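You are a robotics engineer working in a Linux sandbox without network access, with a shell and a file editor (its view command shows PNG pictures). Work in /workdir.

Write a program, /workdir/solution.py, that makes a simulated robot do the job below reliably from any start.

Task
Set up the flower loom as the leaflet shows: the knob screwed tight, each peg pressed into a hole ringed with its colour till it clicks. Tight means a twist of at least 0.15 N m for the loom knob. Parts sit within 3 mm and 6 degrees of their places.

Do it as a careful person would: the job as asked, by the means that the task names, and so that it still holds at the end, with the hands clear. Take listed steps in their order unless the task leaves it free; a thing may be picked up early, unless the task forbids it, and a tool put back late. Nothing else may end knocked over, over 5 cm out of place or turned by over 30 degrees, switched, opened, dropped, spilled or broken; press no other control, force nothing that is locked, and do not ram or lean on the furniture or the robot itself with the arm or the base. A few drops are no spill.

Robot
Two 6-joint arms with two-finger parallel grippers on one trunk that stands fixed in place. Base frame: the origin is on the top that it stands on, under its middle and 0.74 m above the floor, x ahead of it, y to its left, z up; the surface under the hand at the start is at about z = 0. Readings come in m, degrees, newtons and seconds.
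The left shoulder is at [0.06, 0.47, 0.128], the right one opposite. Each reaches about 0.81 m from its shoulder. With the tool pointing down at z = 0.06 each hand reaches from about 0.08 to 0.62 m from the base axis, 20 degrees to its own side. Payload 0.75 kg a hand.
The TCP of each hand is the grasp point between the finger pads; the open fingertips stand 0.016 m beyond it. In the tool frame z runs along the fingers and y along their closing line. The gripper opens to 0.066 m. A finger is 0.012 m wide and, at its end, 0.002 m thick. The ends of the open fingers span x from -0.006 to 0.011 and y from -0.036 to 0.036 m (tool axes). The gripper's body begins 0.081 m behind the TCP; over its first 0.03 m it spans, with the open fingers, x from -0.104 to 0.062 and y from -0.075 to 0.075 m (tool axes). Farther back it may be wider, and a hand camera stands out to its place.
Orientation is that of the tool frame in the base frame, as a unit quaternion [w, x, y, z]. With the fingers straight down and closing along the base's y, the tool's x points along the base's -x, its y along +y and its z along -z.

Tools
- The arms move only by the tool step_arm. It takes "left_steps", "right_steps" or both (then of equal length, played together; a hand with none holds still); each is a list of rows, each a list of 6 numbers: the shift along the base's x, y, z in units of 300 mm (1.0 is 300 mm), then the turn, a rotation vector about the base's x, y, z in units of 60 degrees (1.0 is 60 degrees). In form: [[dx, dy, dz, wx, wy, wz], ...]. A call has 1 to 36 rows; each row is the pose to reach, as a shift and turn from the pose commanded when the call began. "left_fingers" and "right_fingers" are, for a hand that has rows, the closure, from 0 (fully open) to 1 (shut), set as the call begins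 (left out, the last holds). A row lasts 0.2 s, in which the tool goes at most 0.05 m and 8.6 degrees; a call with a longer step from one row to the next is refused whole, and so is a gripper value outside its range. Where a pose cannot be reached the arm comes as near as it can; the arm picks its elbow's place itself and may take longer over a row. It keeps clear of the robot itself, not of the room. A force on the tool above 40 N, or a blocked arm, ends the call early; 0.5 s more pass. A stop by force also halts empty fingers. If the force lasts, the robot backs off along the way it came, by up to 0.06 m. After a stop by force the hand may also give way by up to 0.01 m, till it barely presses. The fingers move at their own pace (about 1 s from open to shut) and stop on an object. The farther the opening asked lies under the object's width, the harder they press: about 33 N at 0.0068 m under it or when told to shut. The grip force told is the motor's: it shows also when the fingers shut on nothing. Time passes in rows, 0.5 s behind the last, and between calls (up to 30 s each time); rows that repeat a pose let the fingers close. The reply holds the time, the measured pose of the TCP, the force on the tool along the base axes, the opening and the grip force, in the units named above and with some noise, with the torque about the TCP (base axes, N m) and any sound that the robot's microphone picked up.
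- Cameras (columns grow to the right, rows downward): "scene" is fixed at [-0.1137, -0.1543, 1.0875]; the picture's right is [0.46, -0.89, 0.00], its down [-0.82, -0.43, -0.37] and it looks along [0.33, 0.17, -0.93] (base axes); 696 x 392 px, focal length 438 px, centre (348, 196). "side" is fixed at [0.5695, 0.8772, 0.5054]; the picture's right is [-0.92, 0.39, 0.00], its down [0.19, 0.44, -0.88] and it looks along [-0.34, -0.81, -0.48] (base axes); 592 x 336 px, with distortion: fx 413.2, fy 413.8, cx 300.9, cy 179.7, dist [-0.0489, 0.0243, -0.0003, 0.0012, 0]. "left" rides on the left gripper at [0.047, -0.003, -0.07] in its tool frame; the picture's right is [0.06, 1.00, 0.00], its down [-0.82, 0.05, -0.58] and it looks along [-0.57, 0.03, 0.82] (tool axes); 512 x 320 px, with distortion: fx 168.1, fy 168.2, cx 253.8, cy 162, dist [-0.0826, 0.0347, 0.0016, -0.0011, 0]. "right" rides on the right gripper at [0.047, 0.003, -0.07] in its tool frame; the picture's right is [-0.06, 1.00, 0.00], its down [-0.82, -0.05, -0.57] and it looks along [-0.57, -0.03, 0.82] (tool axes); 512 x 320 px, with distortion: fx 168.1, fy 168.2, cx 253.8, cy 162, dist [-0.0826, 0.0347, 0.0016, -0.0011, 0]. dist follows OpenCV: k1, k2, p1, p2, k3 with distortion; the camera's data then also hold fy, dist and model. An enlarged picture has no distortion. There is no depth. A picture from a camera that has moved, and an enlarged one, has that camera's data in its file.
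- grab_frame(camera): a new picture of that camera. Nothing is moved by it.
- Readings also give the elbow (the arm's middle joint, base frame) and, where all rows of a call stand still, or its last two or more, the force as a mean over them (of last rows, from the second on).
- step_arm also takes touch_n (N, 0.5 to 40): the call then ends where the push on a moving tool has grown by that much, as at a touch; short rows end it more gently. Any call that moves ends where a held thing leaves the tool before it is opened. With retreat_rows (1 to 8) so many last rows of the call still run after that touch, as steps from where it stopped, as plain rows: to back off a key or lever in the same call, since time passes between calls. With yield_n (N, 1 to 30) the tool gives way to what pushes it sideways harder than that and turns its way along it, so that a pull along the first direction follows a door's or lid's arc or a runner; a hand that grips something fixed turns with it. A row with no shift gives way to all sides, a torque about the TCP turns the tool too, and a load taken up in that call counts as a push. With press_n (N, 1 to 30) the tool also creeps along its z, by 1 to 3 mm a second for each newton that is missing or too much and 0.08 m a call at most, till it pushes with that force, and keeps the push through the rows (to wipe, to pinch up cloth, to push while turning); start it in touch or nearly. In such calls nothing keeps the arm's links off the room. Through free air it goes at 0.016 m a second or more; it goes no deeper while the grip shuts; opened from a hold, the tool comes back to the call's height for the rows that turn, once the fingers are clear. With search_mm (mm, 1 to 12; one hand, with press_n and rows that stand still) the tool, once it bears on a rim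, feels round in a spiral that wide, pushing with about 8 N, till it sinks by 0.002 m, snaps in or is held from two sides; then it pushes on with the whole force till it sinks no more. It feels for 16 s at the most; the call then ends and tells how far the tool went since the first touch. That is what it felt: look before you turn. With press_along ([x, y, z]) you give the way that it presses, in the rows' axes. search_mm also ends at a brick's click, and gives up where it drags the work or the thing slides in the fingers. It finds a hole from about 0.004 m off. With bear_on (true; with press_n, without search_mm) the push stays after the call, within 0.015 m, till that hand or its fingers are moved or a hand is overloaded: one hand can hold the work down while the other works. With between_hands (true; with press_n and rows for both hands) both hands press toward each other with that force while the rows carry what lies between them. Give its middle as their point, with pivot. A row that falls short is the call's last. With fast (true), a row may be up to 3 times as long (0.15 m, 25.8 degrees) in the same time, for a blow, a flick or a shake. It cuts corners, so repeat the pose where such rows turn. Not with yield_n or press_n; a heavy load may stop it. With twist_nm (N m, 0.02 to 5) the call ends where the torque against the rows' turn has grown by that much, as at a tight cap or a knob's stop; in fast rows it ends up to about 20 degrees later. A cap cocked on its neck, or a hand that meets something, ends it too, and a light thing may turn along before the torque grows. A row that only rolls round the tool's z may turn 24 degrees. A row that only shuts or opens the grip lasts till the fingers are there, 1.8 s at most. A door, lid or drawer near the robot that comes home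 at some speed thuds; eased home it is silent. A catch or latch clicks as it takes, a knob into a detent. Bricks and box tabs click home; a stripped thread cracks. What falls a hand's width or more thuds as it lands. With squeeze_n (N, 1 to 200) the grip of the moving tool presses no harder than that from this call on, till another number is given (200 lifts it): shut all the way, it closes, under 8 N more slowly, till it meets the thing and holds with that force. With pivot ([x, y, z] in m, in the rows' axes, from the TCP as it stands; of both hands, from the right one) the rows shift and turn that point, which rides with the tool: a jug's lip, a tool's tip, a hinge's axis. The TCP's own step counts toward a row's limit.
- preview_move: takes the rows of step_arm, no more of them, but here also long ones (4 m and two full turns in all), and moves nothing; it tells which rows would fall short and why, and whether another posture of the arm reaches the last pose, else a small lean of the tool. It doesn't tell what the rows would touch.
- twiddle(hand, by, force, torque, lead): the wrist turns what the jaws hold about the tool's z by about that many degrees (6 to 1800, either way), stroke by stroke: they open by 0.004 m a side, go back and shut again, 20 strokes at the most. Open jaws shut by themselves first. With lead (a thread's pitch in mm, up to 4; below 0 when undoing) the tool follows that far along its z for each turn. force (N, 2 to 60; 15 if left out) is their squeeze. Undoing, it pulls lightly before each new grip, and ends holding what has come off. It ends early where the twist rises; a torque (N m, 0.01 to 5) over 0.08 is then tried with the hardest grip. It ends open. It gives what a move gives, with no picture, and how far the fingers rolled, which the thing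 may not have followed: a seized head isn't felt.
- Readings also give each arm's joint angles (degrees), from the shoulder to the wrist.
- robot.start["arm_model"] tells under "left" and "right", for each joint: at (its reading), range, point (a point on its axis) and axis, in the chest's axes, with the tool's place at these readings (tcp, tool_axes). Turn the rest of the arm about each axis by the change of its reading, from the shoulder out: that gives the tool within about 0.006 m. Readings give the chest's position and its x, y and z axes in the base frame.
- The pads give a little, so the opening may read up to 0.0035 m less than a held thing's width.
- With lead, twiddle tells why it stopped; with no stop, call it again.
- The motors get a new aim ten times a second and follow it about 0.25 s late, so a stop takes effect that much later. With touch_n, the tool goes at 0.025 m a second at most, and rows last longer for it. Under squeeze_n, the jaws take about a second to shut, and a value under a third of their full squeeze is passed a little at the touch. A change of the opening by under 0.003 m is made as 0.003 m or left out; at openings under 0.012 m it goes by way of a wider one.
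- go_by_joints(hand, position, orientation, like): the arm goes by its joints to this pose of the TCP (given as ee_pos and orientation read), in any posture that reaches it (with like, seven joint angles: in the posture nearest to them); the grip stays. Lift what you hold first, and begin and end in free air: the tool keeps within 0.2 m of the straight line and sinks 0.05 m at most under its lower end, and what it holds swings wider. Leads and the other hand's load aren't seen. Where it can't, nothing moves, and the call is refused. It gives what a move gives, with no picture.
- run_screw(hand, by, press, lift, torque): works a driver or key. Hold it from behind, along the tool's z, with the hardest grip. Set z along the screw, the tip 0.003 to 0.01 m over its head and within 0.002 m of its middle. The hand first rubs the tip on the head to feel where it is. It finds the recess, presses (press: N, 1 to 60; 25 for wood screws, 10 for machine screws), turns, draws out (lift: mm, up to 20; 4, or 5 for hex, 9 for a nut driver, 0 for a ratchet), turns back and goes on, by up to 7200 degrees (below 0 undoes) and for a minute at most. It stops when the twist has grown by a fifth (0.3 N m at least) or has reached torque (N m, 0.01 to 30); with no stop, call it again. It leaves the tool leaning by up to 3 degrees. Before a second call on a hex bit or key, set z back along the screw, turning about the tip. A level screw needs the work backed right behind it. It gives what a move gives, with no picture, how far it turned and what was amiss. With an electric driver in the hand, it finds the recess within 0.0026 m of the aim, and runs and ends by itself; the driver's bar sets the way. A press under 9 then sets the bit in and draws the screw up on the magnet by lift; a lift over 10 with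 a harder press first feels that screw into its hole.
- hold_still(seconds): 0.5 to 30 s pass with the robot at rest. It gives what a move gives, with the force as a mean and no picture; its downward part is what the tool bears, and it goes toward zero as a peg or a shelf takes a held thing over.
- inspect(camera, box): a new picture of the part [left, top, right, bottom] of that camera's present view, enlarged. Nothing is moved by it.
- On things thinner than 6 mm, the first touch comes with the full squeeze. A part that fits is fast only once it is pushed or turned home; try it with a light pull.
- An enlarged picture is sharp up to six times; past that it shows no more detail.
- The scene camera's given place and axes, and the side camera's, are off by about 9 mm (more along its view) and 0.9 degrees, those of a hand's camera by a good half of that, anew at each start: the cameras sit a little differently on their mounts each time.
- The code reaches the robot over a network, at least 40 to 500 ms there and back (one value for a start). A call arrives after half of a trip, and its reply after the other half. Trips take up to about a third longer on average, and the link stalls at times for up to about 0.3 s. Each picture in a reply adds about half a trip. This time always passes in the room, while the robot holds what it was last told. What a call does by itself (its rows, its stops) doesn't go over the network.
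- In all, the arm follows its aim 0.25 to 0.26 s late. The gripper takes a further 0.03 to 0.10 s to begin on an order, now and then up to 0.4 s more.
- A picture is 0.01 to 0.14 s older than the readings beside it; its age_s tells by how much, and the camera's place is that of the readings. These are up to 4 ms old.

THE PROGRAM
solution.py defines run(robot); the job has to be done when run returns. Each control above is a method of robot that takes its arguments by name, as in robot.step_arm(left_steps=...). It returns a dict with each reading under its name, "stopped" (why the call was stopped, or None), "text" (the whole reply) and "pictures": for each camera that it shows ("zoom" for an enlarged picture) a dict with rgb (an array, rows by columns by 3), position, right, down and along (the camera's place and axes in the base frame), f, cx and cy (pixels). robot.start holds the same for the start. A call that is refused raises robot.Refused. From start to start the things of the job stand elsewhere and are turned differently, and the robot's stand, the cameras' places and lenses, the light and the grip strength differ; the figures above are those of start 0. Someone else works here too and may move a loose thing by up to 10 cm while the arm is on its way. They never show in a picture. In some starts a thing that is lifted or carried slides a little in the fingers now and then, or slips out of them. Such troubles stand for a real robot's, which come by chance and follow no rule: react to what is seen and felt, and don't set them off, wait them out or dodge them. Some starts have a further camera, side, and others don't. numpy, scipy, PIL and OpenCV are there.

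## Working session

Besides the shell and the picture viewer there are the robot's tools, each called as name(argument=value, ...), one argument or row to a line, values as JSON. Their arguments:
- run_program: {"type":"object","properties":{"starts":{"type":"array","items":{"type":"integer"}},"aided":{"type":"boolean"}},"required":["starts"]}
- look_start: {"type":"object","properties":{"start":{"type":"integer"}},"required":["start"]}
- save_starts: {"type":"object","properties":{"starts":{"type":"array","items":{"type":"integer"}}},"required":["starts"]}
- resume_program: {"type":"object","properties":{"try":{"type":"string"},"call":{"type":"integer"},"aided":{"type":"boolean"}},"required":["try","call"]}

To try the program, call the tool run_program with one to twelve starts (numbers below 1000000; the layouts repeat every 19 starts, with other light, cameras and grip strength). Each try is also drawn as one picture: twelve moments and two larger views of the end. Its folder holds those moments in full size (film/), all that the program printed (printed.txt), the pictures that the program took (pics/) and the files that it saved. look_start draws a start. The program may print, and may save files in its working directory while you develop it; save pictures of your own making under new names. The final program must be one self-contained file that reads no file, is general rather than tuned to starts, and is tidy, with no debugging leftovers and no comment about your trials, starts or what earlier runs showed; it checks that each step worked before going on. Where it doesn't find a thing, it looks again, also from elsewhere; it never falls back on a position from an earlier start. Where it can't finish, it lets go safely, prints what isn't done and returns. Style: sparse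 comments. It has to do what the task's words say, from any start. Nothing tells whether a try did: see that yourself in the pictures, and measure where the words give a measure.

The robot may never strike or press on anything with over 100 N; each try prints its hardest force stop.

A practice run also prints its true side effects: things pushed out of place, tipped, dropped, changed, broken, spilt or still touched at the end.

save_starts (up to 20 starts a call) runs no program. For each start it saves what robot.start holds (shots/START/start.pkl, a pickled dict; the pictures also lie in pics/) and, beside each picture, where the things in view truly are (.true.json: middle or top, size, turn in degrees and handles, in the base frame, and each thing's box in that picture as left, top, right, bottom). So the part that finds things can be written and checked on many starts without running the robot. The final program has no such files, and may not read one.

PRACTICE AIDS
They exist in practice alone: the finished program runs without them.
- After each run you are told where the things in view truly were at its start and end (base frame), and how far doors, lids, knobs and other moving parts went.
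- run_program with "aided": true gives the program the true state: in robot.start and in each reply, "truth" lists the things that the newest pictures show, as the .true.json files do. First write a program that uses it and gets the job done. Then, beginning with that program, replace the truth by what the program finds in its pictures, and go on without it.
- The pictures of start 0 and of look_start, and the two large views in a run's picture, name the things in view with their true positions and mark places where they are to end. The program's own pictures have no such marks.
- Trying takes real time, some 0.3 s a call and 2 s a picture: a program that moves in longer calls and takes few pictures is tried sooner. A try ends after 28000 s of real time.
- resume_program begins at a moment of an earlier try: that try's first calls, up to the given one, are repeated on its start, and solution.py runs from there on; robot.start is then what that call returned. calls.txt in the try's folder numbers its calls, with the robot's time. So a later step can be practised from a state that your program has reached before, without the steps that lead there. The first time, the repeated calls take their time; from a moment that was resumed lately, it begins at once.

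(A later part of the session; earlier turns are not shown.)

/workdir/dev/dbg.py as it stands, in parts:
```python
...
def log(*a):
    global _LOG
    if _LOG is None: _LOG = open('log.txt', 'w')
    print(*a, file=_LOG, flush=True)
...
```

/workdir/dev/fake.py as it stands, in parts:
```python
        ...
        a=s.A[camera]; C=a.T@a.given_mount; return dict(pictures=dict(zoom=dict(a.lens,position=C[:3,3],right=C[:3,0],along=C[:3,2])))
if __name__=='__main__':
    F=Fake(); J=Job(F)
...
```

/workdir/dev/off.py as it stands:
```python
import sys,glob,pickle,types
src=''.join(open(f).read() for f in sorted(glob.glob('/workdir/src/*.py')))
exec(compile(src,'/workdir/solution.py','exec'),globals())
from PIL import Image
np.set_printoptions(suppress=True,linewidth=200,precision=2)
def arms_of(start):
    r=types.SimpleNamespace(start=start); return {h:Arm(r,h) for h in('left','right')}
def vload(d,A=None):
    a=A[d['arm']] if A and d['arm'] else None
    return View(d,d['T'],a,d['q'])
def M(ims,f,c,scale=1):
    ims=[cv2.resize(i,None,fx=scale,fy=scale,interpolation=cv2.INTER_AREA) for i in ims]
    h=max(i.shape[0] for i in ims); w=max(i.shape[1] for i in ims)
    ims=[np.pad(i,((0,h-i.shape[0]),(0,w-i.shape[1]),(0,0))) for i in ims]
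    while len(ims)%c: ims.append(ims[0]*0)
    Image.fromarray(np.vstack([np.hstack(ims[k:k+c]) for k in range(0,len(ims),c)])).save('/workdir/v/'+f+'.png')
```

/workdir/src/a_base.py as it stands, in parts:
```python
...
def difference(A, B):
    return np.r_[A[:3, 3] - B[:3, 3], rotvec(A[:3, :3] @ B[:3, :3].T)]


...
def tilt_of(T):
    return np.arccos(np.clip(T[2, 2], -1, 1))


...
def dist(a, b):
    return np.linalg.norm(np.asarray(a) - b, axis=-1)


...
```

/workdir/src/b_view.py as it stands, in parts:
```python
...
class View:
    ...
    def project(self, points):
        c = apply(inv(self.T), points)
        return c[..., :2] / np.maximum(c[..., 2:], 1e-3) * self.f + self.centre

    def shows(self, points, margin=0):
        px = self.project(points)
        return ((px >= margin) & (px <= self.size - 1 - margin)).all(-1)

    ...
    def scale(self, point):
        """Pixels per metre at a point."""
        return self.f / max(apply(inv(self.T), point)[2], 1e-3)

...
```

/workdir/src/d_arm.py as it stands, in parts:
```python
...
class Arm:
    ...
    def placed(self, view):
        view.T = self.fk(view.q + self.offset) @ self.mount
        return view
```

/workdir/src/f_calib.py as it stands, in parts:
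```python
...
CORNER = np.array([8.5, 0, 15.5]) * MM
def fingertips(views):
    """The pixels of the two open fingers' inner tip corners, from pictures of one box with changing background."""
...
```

run_program(
  starts=[0,1,2,3,4,5,8,15],
)

```text
start 0: the program ran to its end; ended at 152 s after 99 calls; force stops 0; side effects: none; picture: runs/013_start0/film.png
truly, at the start (base frame, m): loom base middle [0.306, 0.009, 0.035], turned -107.0 degrees; loom ring middle [0.418, 0.292, 0.013], turned 171.0 degrees; loom disc middle [0.4, -0.213, 0.021], turned -15.0 degrees; loom knob middle [0.462, -0.316, 0.016], turned 44.0 degrees; loom peg middle [0.174, -0.169, 0.006], turned 8.0 degrees; loom peg middle [0.428, 0.431, 0.01], turned -56.0 degrees; loom peg middle [0.13, 0.282, 0.006], turned -138.0 degrees; loom peg middle [0.377, -0.304, 0.012], turned -106.0 degrees; loom peg middle [0.375, 0.434, 0.009], turned 58.0 degrees; loom peg middle [0.261, -0.24, 0.012], turned -6.0 degrees; loom peg middle [0.347, -0.419, 0.006], turned 77.0 degrees; loom peg middle [0.242, 0.208, 0.006], turned -2.0 degrees; loom peg middle [0.139, 0.202, 0.006], turned 10.0 degrees; loom peg middle [0.31, -0.303, 0.012], turned -13.0 degrees; loom peg middle [0.305, 0.246, 0.012], turned -180.0 degrees; loom peg middle [0.091, -0.227, 0.006], turned 129.0 degrees
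truly, at the end (base frame, m): loom base middle [0.306, 0.009, 0.035], turned -107.0 degrees; loom ring middle [0.418, 0.292, 0.013], turned 171.0 degrees; loom disc middle [0.4, -0.213, 0.021], turned -15.0 degrees; loom knob middle [0.462, -0.316, 0.016], turned 44.0 degrees; loom peg middle [0.174, -0.169, 0.006], turned 8.0 degrees; loom peg middle [0.428, 0.431, 0.01], turned -56.0 degrees; loom peg middle [0.13, 0.282, 0.006], turned -138.0 degrees; loom peg middle [0.377, -0.304, 0.012], turned -106.0 degrees; loom peg middle [0.375, 0.434, 0.009], turned 58.0 degrees; loom peg middle [0.261, -0.24, 0.012], turned -6.0 degrees; loom peg middle [0.347, -0.419, 0.006], turned 77.0 degrees; loom peg middle [0.242, 0.208, 0.006], turned -2.0 degrees; loom peg middle [0.139, 0.202, 0.006], turned 10.0 degrees; loom peg middle [0.31, -0.303, 0.012], turned -13.0 degrees; loom peg middle [0.305, 0.246, 0.012], turned -180.0 degrees; loom peg middle [0.091, -0.227, 0.006], turned 129.0 degrees

start 1: the program ran to its end; ended at 184 s after 99 calls; force stops 0; side effects: none; picture: runs/013_start1/film.png
truly, at the start (base frame, m): loom base middle [0.293, -0.001, 0.035], turned 27.0 degrees; loom ring middle [0.413, 0.32, 0.013], turned -90.0 degrees; loom disc middle [0.421, -0.233, 0.021], turned -147.0 degrees; loom knob middle [0.24, -0.405, 0.013], turned -12.0 degrees; loom peg middle [0.147, -0.26, 0.006], turned 47.0 degrees; loom peg middle [0.285, 0.207, 0.01], turned -76.0 degrees; loom peg middle [0.202, 0.239, 0.006], turned 165.0 degrees; loom peg middle [0.491, -0.355, 0.012], turned 61.0 degrees; loom peg middle [0.24, 0.392, 0.032], turned -90.0 degrees; loom peg middle [0.255, -0.194, 0.012], turned 86.0 degrees; loom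 peg middle [0.5, -0.398, 0.01], turned -84.0 degrees; loom peg middle [0.297, 0.433, 0.009], turned 135.0 degrees; loom peg middle [0.087, 0.202, 0.006], turned -17.0 degrees; loom peg middle [0.325, -0.176, 0.008], turned 100.0 degrees; loom peg middle [0.258, 0.35, 0.03], turned 91.0 degrees; loom peg middle [0.199, -0.29, 0.006], turned 76.0 degrees
truly, at the end (base frame, m): loom base middle [0.293, -0.001, 0.035], turned 27.0 degrees; loom ring middle [0.413, 0.32, 0.013], turned -90.0 degrees; loom disc middle [0.421, -0.233, 0.021], turned -147.0 degrees; loom knob middle [0.24, -0.405, 0.013], turned -12.0 degrees; loom peg middle [0.147, -0.26, 0.006], turned 47.0 degrees; loom peg middle [0.285, 0.207, 0.01], turned -76.0 degrees; loom peg middle [0.202, 0.239, 0.006], turned 165.0 degrees; loom peg middle [0.491, -0.355, 0.012], turned 61.0 degrees; loom peg middle [0.24, 0.392, 0.032], turned -90.0 degrees; loom peg middle [0.255, -0.194, 0.012], turned 86.0 degrees; loom peg middle [0.5, -0.398, 0.01], turned -84.0 degrees; loom peg middle [0.297, 0.433, 0.009], turned 135.0 degrees; loom peg middle [0.087, 0.202, 0.006], turned -17.0 degrees; loom peg middle [0.325, -0.176, 0.008], turned 100.0 degrees; loom peg middle [0.258, 0.35, 0.03], turned 91.0 degrees; loom peg middle [0.199, -0.29, 0.006], turned 76.0 degrees

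start 2: the program ran to its end; ended at 177 s after 103 calls; force stops 0; side effects: none; picture: runs/013_start2/film.png
truly, at the start (base frame, m): loom base middle [0.314, -0.023, 0.035], turned 109.0 degrees; loom ring middle [0.413, 0.27, 0.013], turned -90.0 degrees; loom disc middle [0.448, -0.255, 0.021], turned 125.0 degrees; loom knob middle [0.337, -0.34, 0.016], turned 47.0 degrees; loom peg middle [0.197, -0.293, 0.006], turned -166.0 degrees; loom peg middle [0.419, 0.41, 0.006], turned -81.0 degrees; loom peg middle [0.211, 0.257, 0.006], turned 177.0 degrees; loom peg middle [0.224, -0.439, 0.011], turned -112.0 degrees; loom peg middle [0.249, 0.213, 0.024], turned -89.0 degrees; loom peg middle [0.351, -0.4, 0.012], turned 48.0 degrees; loom peg middle [0.486, -0.422, 0.012], turned 48.0 degrees; loom peg middle [0.261, 0.254, 0.012], turned -171.0 degrees; loom peg middle [0.119, 0.16, 0.006], turned 90.0 degrees; loom peg middle [0.429, -0.452, 0.01], turned 31.0 degrees; loom peg middle [0.466, 0.157, 0.006], turned -178.0 degrees; loom peg middle [0.141, -0.305, 0.006], turned 106.0 degrees
truly, at the end (base frame, m): loom base middle [0.314, -0.023, 0.035], turned 109.0 degrees; loom ring middle [0.413, 0.27, 0.013], turned -90.0 degrees; loom disc middle [0.448, -0.255, 0.021], turned 125.0 degrees; loom knob middle [0.337, -0.34, 0.016], turned 47.0 degrees; loom peg middle [0.197, -0.293, 0.006], turned -166.0 degrees; loom peg middle [0.419, 0.41, 0.006], turned -81.0 degrees; loom peg middle [0.211, 0.257, 0.006], turned 177.0 degrees; loom peg middle [0.224, -0.439, 0.011], turned -112.0 degrees; loom peg middle [0.249, 0.213, 0.024], turned -89.0 degrees; loom peg middle [0.351, -0.4, 0.012], turned 48.0 degrees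; loom peg middle [0.486, -0.422, 0.012], turned 48.0 degrees; loom peg middle [0.261, 0.254, 0.012], turned -171.0 degrees; loom peg middle [0.119, 0.16, 0.006], turned 90.0 degrees; loom peg middle [0.429, -0.452, 0.01], turned 31.0 degrees; loom peg middle [0.466, 0.157, 0.006], turned -178.0 degrees; loom peg middle [0.141, -0.305, 0.006], turned 106.0 degrees

start 3: the program ran to its end; ended at 196 s after 99 calls; force stops 0; side effects: none; picture: runs/013_start3/film.png
truly, at the start (base frame, m): loom base middle [0.213, -0.037, 0.035], turned -7.0 degrees; loom ring middle [0.456, 0.326, 0.013], turned 128.0 degrees; loom disc middle [0.411, -0.275, 0.021], turned 177.0 degrees; loom knob middle [0.296, -0.227, 0.014], turned 179.0 degrees; loom peg middle [0.045, -0.162, 0.006], turned -32.0 degrees; loom peg middle [0.269, 0.213, 0.012], turned -6.0 degrees; loom peg middle [0.079, 0.187, 0.006], turned 91.0 degrees; loom peg middle [0.396, -0.447, 0.01], turned -14.0 degrees; loom peg middle [0.246, 0.376, 0.012], turned -86.0 degrees; loom peg middle [0.415, -0.407, 0.012], turned 154.0 degrees; loom peg middle [0.264, -0.469, 0.006], turned -122.0 degrees; loom peg middle [0.164, 0.377, 0.006], turned -107.0 degrees; loom peg middle [0.124, 0.202, 0.006], turned 121.0 degrees; loom peg middle [0.465, -0.41, 0.01], turned -59.0 degrees; loom peg middle [0.242, 0.215, 0.032], turned -91.0 degrees; loom peg middle [0.069, -0.239, 0.006], turned -149.0 degrees
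truly, at the end (base frame, m): loom base middle [0.213, -0.037, 0.035], turned -7.0 degrees; loom ring middle [0.456, 0.326, 0.013], turned 128.0 degrees; loom disc middle [0.411, -0.275, 0.021], turned 177.0 degrees; loom knob middle [0.296, -0.227, 0.014], turned 179.0 degrees; loom peg middle [0.045, -0.162, 0.006], turned -32.0 degrees; loom peg middle [0.269, 0.213, 0.012], turned -6.0 degrees; loom peg middle [0.079, 0.187, 0.006], turned 91.0 degrees; loom peg middle [0.396, -0.447, 0.01], turned -14.0 degrees; loom peg middle [0.246, 0.376, 0.012], turned -86.0 degrees; loom peg middle [0.415, -0.407, 0.012], turned 154.0 degrees; loom peg middle [0.264, -0.469, 0.006], turned -122.0 degrees; loom peg middle [0.164, 0.377, 0.006], turned -107.0 degrees; loom peg middle [0.124, 0.202, 0.006], turned 121.0 degrees; loom peg middle [0.465, -0.41, 0.01], turned -59.0 degrees; loom peg middle [0.242, 0.215, 0.032], turned -91.0 degrees; loom peg middle [0.069, -0.239, 0.006], turned -149.0 degrees

start 4: the program ran to its end; ended at 154 s after 99 calls; force stops 0; side effects: none; picture: runs/013_start4/film.png
truly, at the start (base frame, m): loom base middle [0.321, -0.025, 0.035], turned -85.0 degrees; loom ring middle [0.366, 0.355, 0.013], turned 68.0 degrees; loom disc middle [0.358, -0.229, 0.021], turned -4.0 degrees; loom knob middle [0.303, -0.452, 0.014], turned 152.0 degrees; loom peg middle [0.129, -0.219, 0.006], turned -129.0 degrees; loom peg middle [0.35, 0.215, 0.012], turned -162.0 degrees; loom peg middle [0.158, 0.28, 0.008], turned 144.0 degrees; loom peg middle [0.191, -0.191, 0.006], turned 114.0 degrees; loom peg middle [0.215, 0.296, 0.012], turned 6.0 degrees; loom peg middle [0.304, -0.372, 0.012], turned 117.0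 degrees; loom peg middle [0.263, -0.419, 0.012], turned 38.0 degrees; loom peg middle [0.298, 0.215, 0.012], turned -14.0 degrees; loom peg middle [0.01, 0.249, 0.006], turned 168.0 degrees; loom peg middle [0.237, -0.457, 0.008], turned -133.0 degrees; loom peg middle [0.251, 0.195, 0.01], turned -52.0 degrees; loom peg middle [0.005, -0.302, 0.006], turned 105.0 degrees
truly, at the end (base frame, m): loom base middle [0.321, -0.025, 0.035], turned -85.0 degrees; loom ring middle [0.366, 0.355, 0.013], turned 68.0 degrees; loom disc middle [0.358, -0.229, 0.021], turned -4.0 degrees; loom knob middle [0.303, -0.452, 0.014], turned 152.0 degrees; loom peg middle [0.129, -0.219, 0.006], turned -129.0 degrees; loom peg middle [0.35, 0.215, 0.012], turned -162.0 degrees; loom peg middle [0.158, 0.28, 0.008], turned 144.0 degrees; loom peg middle [0.191, -0.191, 0.006], turned 114.0 degrees; loom peg middle [0.215, 0.296, 0.012], turned 6.0 degrees; loom peg middle [0.304, -0.372, 0.012], turned 117.0 degrees; loom peg middle [0.263, -0.419, 0.012], turned 38.0 degrees; loom peg middle [0.298, 0.215, 0.012], turned -14.0 degrees; loom peg middle [0.01, 0.249, 0.006], turned 168.0 degrees; loom peg middle [0.237, -0.457, 0.008], turned -133.0 degrees; loom peg middle [0.251, 0.195, 0.01], turned -52.0 degrees; loom peg middle [0.005, -0.302, 0.006], turned 105.0 degrees

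start 5: the program ran to its end; ended at 183 s after 99 calls; force stops 0; side effects: none; picture: runs/013_start5/film.png
truly, at the start (base frame, m): loom base middle [0.341, -0.008, 0.035], turned 62.0 degrees; loom ring middle [0.41, 0.351, 0.013], turned -2.0 degrees; loom disc middle [0.375, -0.25, 0.021], turned 97.0 degrees; loom knob middle [0.416, -0.401, 0.014], turned -75.0 degrees; loom peg middle [0.155, -0.195, 0.006], turned 119.0 degrees; loom peg middle [0.249, 0.279, 0.024], turned -88.0 degrees; loom peg middle [0.115, 0.351, 0.006], turned 8.0 degrees; loom peg middle [0.479, -0.262, 0.012], turned -111.0 degrees; loom peg middle [0.27, 0.207, 0.006], turned 172.0 degrees; loom peg middle [0.303, -0.348, 0.012], turned 179.0 degrees; loom peg middle [0.267, -0.217, 0.012], turned -10.0 degrees; loom peg middle [0.267, 0.396, 0.012], turned -9.0 degrees; loom peg middle [0.159, 0.239, 0.006], turned -24.0 degrees; loom peg middle [0.242, -0.183, 0.01], turned -165.0 degrees; loom peg middle [0.291, 0.415, 0.012], turned -125.0 degrees; loom peg middle [0.092, -0.283, 0.006], turned -77.0 degrees
truly, at the end (base frame, m): loom base middle [0.341, -0.008, 0.035], turned 62.0 degrees; loom ring middle [0.41, 0.351, 0.013], turned -2.0 degrees; loom disc middle [0.375, -0.25, 0.021], turned 97.0 degrees; loom knob middle [0.416, -0.401, 0.014], turned -75.0 degrees; loom peg middle [0.155, -0.195, 0.006], turned 119.0 degrees; loom peg middle [0.249, 0.279, 0.024], turned -88.0 degrees; loom peg middle [0.115, 0.351, 0.006], turned 8.0 degrees; loom peg middle [0.479, -0.262, 0.012], turned -111.0 degrees; loom peg middle [0.27, 0.207, 0.006], turned 172.0 degrees; loom peg middle [0.303, -0.348, 0.012], turned 179.0 degrees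; loom peg middle [0.267, -0.217, 0.012], turned -10.0 degrees; loom peg middle [0.267, 0.396, 0.012], turned -9.0 degrees; loom peg middle [0.159, 0.239, 0.006], turned -24.0 degrees; loom peg middle [0.242, -0.183, 0.01], turned -165.0 degrees; loom peg middle [0.291, 0.415, 0.012], turned -125.0 degrees; loom peg middle [0.092, -0.283, 0.006], turned -77.0 degrees

start 8: the program ran to its end; ended at 182 s after 95 calls; force stops 0; side effects: none; picture: runs/013_start8/film.png
truly, at the start (base frame, m): loom base middle [0.389, -0.062, 0.035], turned 10.0 degrees; loom ring middle [0.424, 0.315, 0.013], turned 23.0 degrees; loom disc middle [0.429, -0.314, 0.021], turned 77.0 degrees; loom knob middle [0.359, -0.48, 0.016], turned 153.0 degrees; loom peg middle [0.11, -0.28, 0.006], turned -28.0 degrees; loom peg middle [0.358, 0.178, 0.012], turned 55.0 degrees; loom peg middle [0.116, 0.124, 0.006], turned 116.0 degrees; loom peg middle [0.321, -0.349, 0.012], turned 1.0 degrees; loom peg middle [0.235, 0.335, 0.008], turned 143.0 degrees; loom peg middle [0.5, -0.499, 0.006], turned -83.0 degrees; loom peg middle [0.215, -0.444, 0.006], turned -171.0 degrees; loom peg middle [0.457, 0.11, 0.01], turned -22.0 degrees; loom peg middle [0.168, 0.147, 0.006], turned 98.0 degrees; loom peg middle [0.401, -0.449, 0.012], turned -60.0 degrees; loom peg middle [0.317, 0.164, 0.012], turned -155.0 degrees; loom peg middle [0.174, -0.27, 0.006], turned 56.0 degrees
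truly, at the end (base frame, m): loom base middle [0.389, -0.062, 0.035], turned 10.0 degrees; loom ring middle [0.424, 0.315, 0.013], turned 23.0 degrees; loom disc middle [0.429, -0.314, 0.021], turned 77.0 degrees; loom knob middle [0.359, -0.48, 0.016], turned 153.0 degrees; loom peg middle [0.11, -0.28, 0.006], turned -28.0 degrees; loom peg middle [0.358, 0.178, 0.012], turned 55.0 degrees; loom peg middle [0.116, 0.124, 0.006], turned 116.0 degrees; loom peg middle [0.321, -0.349, 0.012], turned 1.0 degrees; loom peg middle [0.235, 0.335, 0.008], turned 143.0 degrees; loom peg middle [0.5, -0.499, 0.006], turned -83.0 degrees; loom peg middle [0.215, -0.444, 0.006], turned -171.0 degrees; loom peg middle [0.457, 0.11, 0.01], turned -22.0 degrees; loom peg middle [0.168, 0.147, 0.006], turned 98.0 degrees; loom peg middle [0.401, -0.449, 0.012], turned -60.0 degrees; loom peg middle [0.317, 0.164, 0.012], turned -155.0 degrees; loom peg middle [0.174, -0.27, 0.006], turned 56.0 degrees

start 15: the program ran to its end; ended at 156 s after 99 calls; force stops 0; side effects: none; picture: runs/013_start15/film.png
truly, at the start (base frame, m): loom base middle [0.396, 0.019, 0.035], turned 111.0 degrees; loom ring middle [0.465, 0.356, 0.013], turned 17.0 degrees; loom disc middle [0.384, -0.256, 0.021], turned -54.0 degrees; loom knob middle [0.322, -0.377, 0.016], turned -77.0 degrees; loom peg middle [0.058, -0.178, 0.006], turned -146.0 degrees; loom peg middle [0.24, 0.434, 0.009], turned 114.0 degrees; loom peg middle [0.23, 0.203, 0.006], turned -87.0 degrees; loom peg middle [0.216, -0.396, 0.01], turned -121.0 degrees; loom peg middle [0.352, 0.209, 0.01], turned -118.0 degrees; loom peg middle [0.464, -0.365, 0.012], turned -167.0 degrees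; loom peg middle [0.286, -0.173, 0.008], turned 17.0 degrees; loom peg middle [0.262, 0.281, 0.012], turned 0.0 degrees; loom peg middle [0.133, 0.199, 0.006], turned -49.0 degrees; loom peg middle [0.524, -0.197, 0.006], turned 4.0 degrees; loom peg middle [0.284, 0.248, 0.032], turned -90.0 degrees; loom peg middle [0.1, -0.227, 0.006], turned 165.0 degrees
truly, at the end (base frame, m): loom base middle [0.396, 0.019, 0.035], turned 111.0 degrees; loom ring middle [0.465, 0.356, 0.013], turned 17.0 degrees; loom disc middle [0.384, -0.256, 0.021], turned -54.0 degrees; loom knob middle [0.322, -0.377, 0.016], turned -77.0 degrees; loom peg middle [0.058, -0.178, 0.006], turned -146.0 degrees; loom peg middle [0.24, 0.434, 0.009], turned 114.0 degrees; loom peg middle [0.23, 0.203, 0.006], turned -87.0 degrees; loom peg middle [0.216, -0.396, 0.01], turned -121.0 degrees; loom peg middle [0.352, 0.209, 0.01], turned -118.0 degrees; loom peg middle [0.464, -0.365, 0.012], turned -167.0 degrees; loom peg middle [0.286, -0.173, 0.008], turned 17.0 degrees; loom peg middle [0.262, 0.281, 0.012], turned 0.0 degrees; loom peg middle [0.133, 0.199, 0.006], turned -49.0 degrees; loom peg middle [0.524, -0.197, 0.006], turned 4.0 degrees; loom peg middle [0.284, 0.248, 0.032], turned -90.0 degrees; loom peg middle [0.1, -0.227, 0.006], turned 165.0 degrees
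```

```bash
cd /workdir/dev && cat > l5.py <<'E'
from off import *
import json
STARTS=(0,1,2,3,4,5,8,15)
def load(s,run='013'):
    D=pickle.load(open(f'/workdir/runs/{run}_start{s}/e5.pkl','rb')); A=arms_of(D['start'])
    for a,(o,m) in zip(A.values(),D['cal']): a.offset,a.mount=o,m
    def vl(d):
        v=vload(d,A); v.hidden=d['hidden']; return v.arm.placed(v)
    D['vl']=vl; D['V']=[vl(d) for d in D['views']]; D['A']=A
    D['truth']=json.load(open(f'/workdir/shots/{s%19}/pics/000_scene.true.json'))['things']; return D
def ortho(V,z,x=(-.05,.7),y=(-.62,.62),c=.002):
    X,Y=np.meshgrid(np.arange(x[1],x[0],-c),np.arange(y[1],y[0],-c),indexing='ij'); P=np.stack([X,Y,X*0+z],-1); out=np.zeros(X.shape+(3,),'u1'); best=np.zeros(X.shape)
    for v in V:
        m=v.project(P).astype('f4'); ok=v.shows(P)&(cv2.remap(v.hidden,m[...,0],m[...,1],0)==0); w=ok*(v.T[2,3]/dist(P,v.T[:3,3])); im=cv2.remap(v.rgb,m[...,0],m[...,1],1); k=w>best; out[k]=im[k]; best[k]=w[k]
    return out
if __name__=='__main__':
    ims=[]
    for s in STARTS:
        D=load(s); t={k['name'][5:]:k for k in D['truth']}
        print(s,open(f'/workdir/runs/013_start{s}/log.txt').readline().strip().replace(' ','').replace('0.','.'))
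        for n,T in D['wheels'].items(): print('   ',n,(T[:3,3]-np.r_[t[n]['centre'][:2],.02])*1e3,round(np.degrees(tilt_of(T)),1),t[n]['tilt'],end='')
        print()
        for h,r,w in zip(D['A'],D['raw'],D['width']):
            vs=[vload(d,D['A']) for d in r]; px=fingertips(vs); v=vs[0]; a=D['A'][h]; v.T=a.mount
            print('   ',h,np.degrees(a.offset).round(1),difference(a.mount,a.given_mount)[:3]*1e3,None if px is None else ((v.project(CORNER+np.outer([-.5,.5],[0,w,0]))-px)/v.scale(CORNER)*1e3).ravel())
        ims.append(ortho(D['V'],.006))
    M(ims,'a',3)
E
python3 l5.py
```

```text
0 [.05,.17,.17,.08,.05,.11,.1,.11,.08,.15,.06,.05,.06,.06,.08,.1,.1,.03,.11,.09,.07,.08]
    ring [-4.6  -4.72 -1.48] 0.4 0    disc [-6.5  -5.5  -2.57] 0.5 0
    left [-1.4 -0.1  0.   4.7  1.  -3.8] [-0.57 -3.88  9.53] [-0.1   0.26  0.68  0.03]
    right [-0.4  0.1  0.6 -1.5  1.7  5.9] [-4.26 -5.43  6.47] [-13.58  25.42   7.94  -0.13]
1 [.12,.06,.07,.07,.18,.07,.1,.08,.08,.11,.08,.13,.05,.08,.07,.12,.07,.05,.12,.16,.13,.16]
    ring [-4.83 -1.34  0.13] 0.0 0    disc [-7.67 -0.69 -0.37] 0.5 0
    left [ 0.6  0.3 -0.5 -1.1  1.9  0.1] [-0.43 -0.7  -1.93] [-0.16 -0.34  0.28 -0.32]
    right [ 0.8 -0.1  0.4 -2.4  1.3 -4.5] [0.37 6.39 4.38] [-0.42  0.23 -0.15  0.28]
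2 [.15,.06,.1,.18,.08,.07,.06,.29,.15,.04,.02,.06,.11,.1,.06,.1,.17,.05,.06,.14,.02,.13,.08,.06]
    ring [ 2.63 -1.27  3.64] 0.4 0    disc [-1.13 -1.76  3.57] 0.5 0
    left [ 0.8 -0.2 -0.4 -1.3 -0.5  4.7] [-2.11  3.23  3.99] [-0.29 -0.21 -0.33 -0.29]
    right [-0.8 -0.6 -0.   1.2  1.3 -4.8] [10.12 -3.42 -9.19] [-0.87 -0.33 -0.48 -0.42]
3 [.12,.14,.07,.1,.06,.06,.03,.25,.15,.13,.04,.07,.06,.04,.06,.08,.06,.07,.14,.16,.06,.15]
    ring [ 8.54  0.45 -0.1 ] 0.1 0    disc [5.79 0.37 0.65] 0.2 0
    left [ 0.4  0.2 -0.3 -1.1 -2.3  2.8] [-3.65  6.29  1.52] None
    right [ 0.7 -0.1  0.1 -1.6 -1.8 -2.5] [ 0.75  6.46 -6.74] [-0.25 -0.24  0.36 -0.5 ]
4 [.08,.1,.08,.06,.09,.17,.07,.18,.03,.13,.12,.13,.11,.15,.06,.11,.08,.09,.05,.08,.16,.06]
    ring [-0.46  0.17 -0.1 ] 0.3 0    disc [ 5.8  -1.25 -0.59] 5.9 6
    left [-2.  -0.2 -0.   4.4  0.5  1.6] [-0.33 -0.65  4.13] [-0.16  0.15  0.14  0.11]
    right [-1.4  0.2 -0.6  2.5 -0.1  1. ] [-2.81  2.41  7.13] [-1.39 -0.21 -0.38 -0.65]
5 [.14,.02,.1,.15,.04,.06,.16,.14,.15,.11,.12,.1,.06,.1,.09,.05,.13,.06,.06,.06,.05,.14]
    ring [ 1.85 -2.28  2.98] 0.7 0    disc [ 1.56 -2.53  2.07] 0.5 0
    left [-0.6 -0.8  0.2  2.3 -0.4 -0.6] [ 1.05  1.97 -4.3 ] [-0.61 -0.38  0.14 -0.34]
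    right [-1.4 -0.5  0.   2.   0.4  0.9] [ 0.51  6.99 -1.57] [-0.42 -0.17  0.07 -0.19]
8 [.14,.05,.1,.09,.1,.12,.09,.07,.09,.06,.16,.05,.07,.12,.06,.06,.07,.04,.19,.06]
    ring [-0.78 -2.24 -2.31] 0.2 0    disc [-0.97  1.02 -2.56] 0.2 0
    left [-0.7 -0.   0.4  2.2 -0.5  1.1] [ 5.78 -5.59 -5.79] [ 0.37 -0.04  0.7   0.  ]
    right [-0.7  0.1  0.2  1.6 -0.   0.7] [0.04 8.82 1.41] [-1.33  0.   -0.29  0.07]
15 [.05,.09,.1,.07,.07,.13,.11,.02,.15,.07,.03,.06,.04,.07,.05,.14,.08,.06,.13,.05,.05,.12]
    ring [ 3.76 -1.24  0.4 ] 0.1 0    disc [ 1.32 -0.58  1.62] 0.1 0
    left [ 0.6 -0.  -0.  -1.2 -1.2  1.2] [-1.69 -3.2   7.79] [ 0.03 -0.39  0.9  -0.42]
    right [ 0.9  0.1 -0.5 -2.4 -0.  -2. ] [ 5.94  2.56 -8.69] [-0.42  0.2  -0.08  0.44]
```

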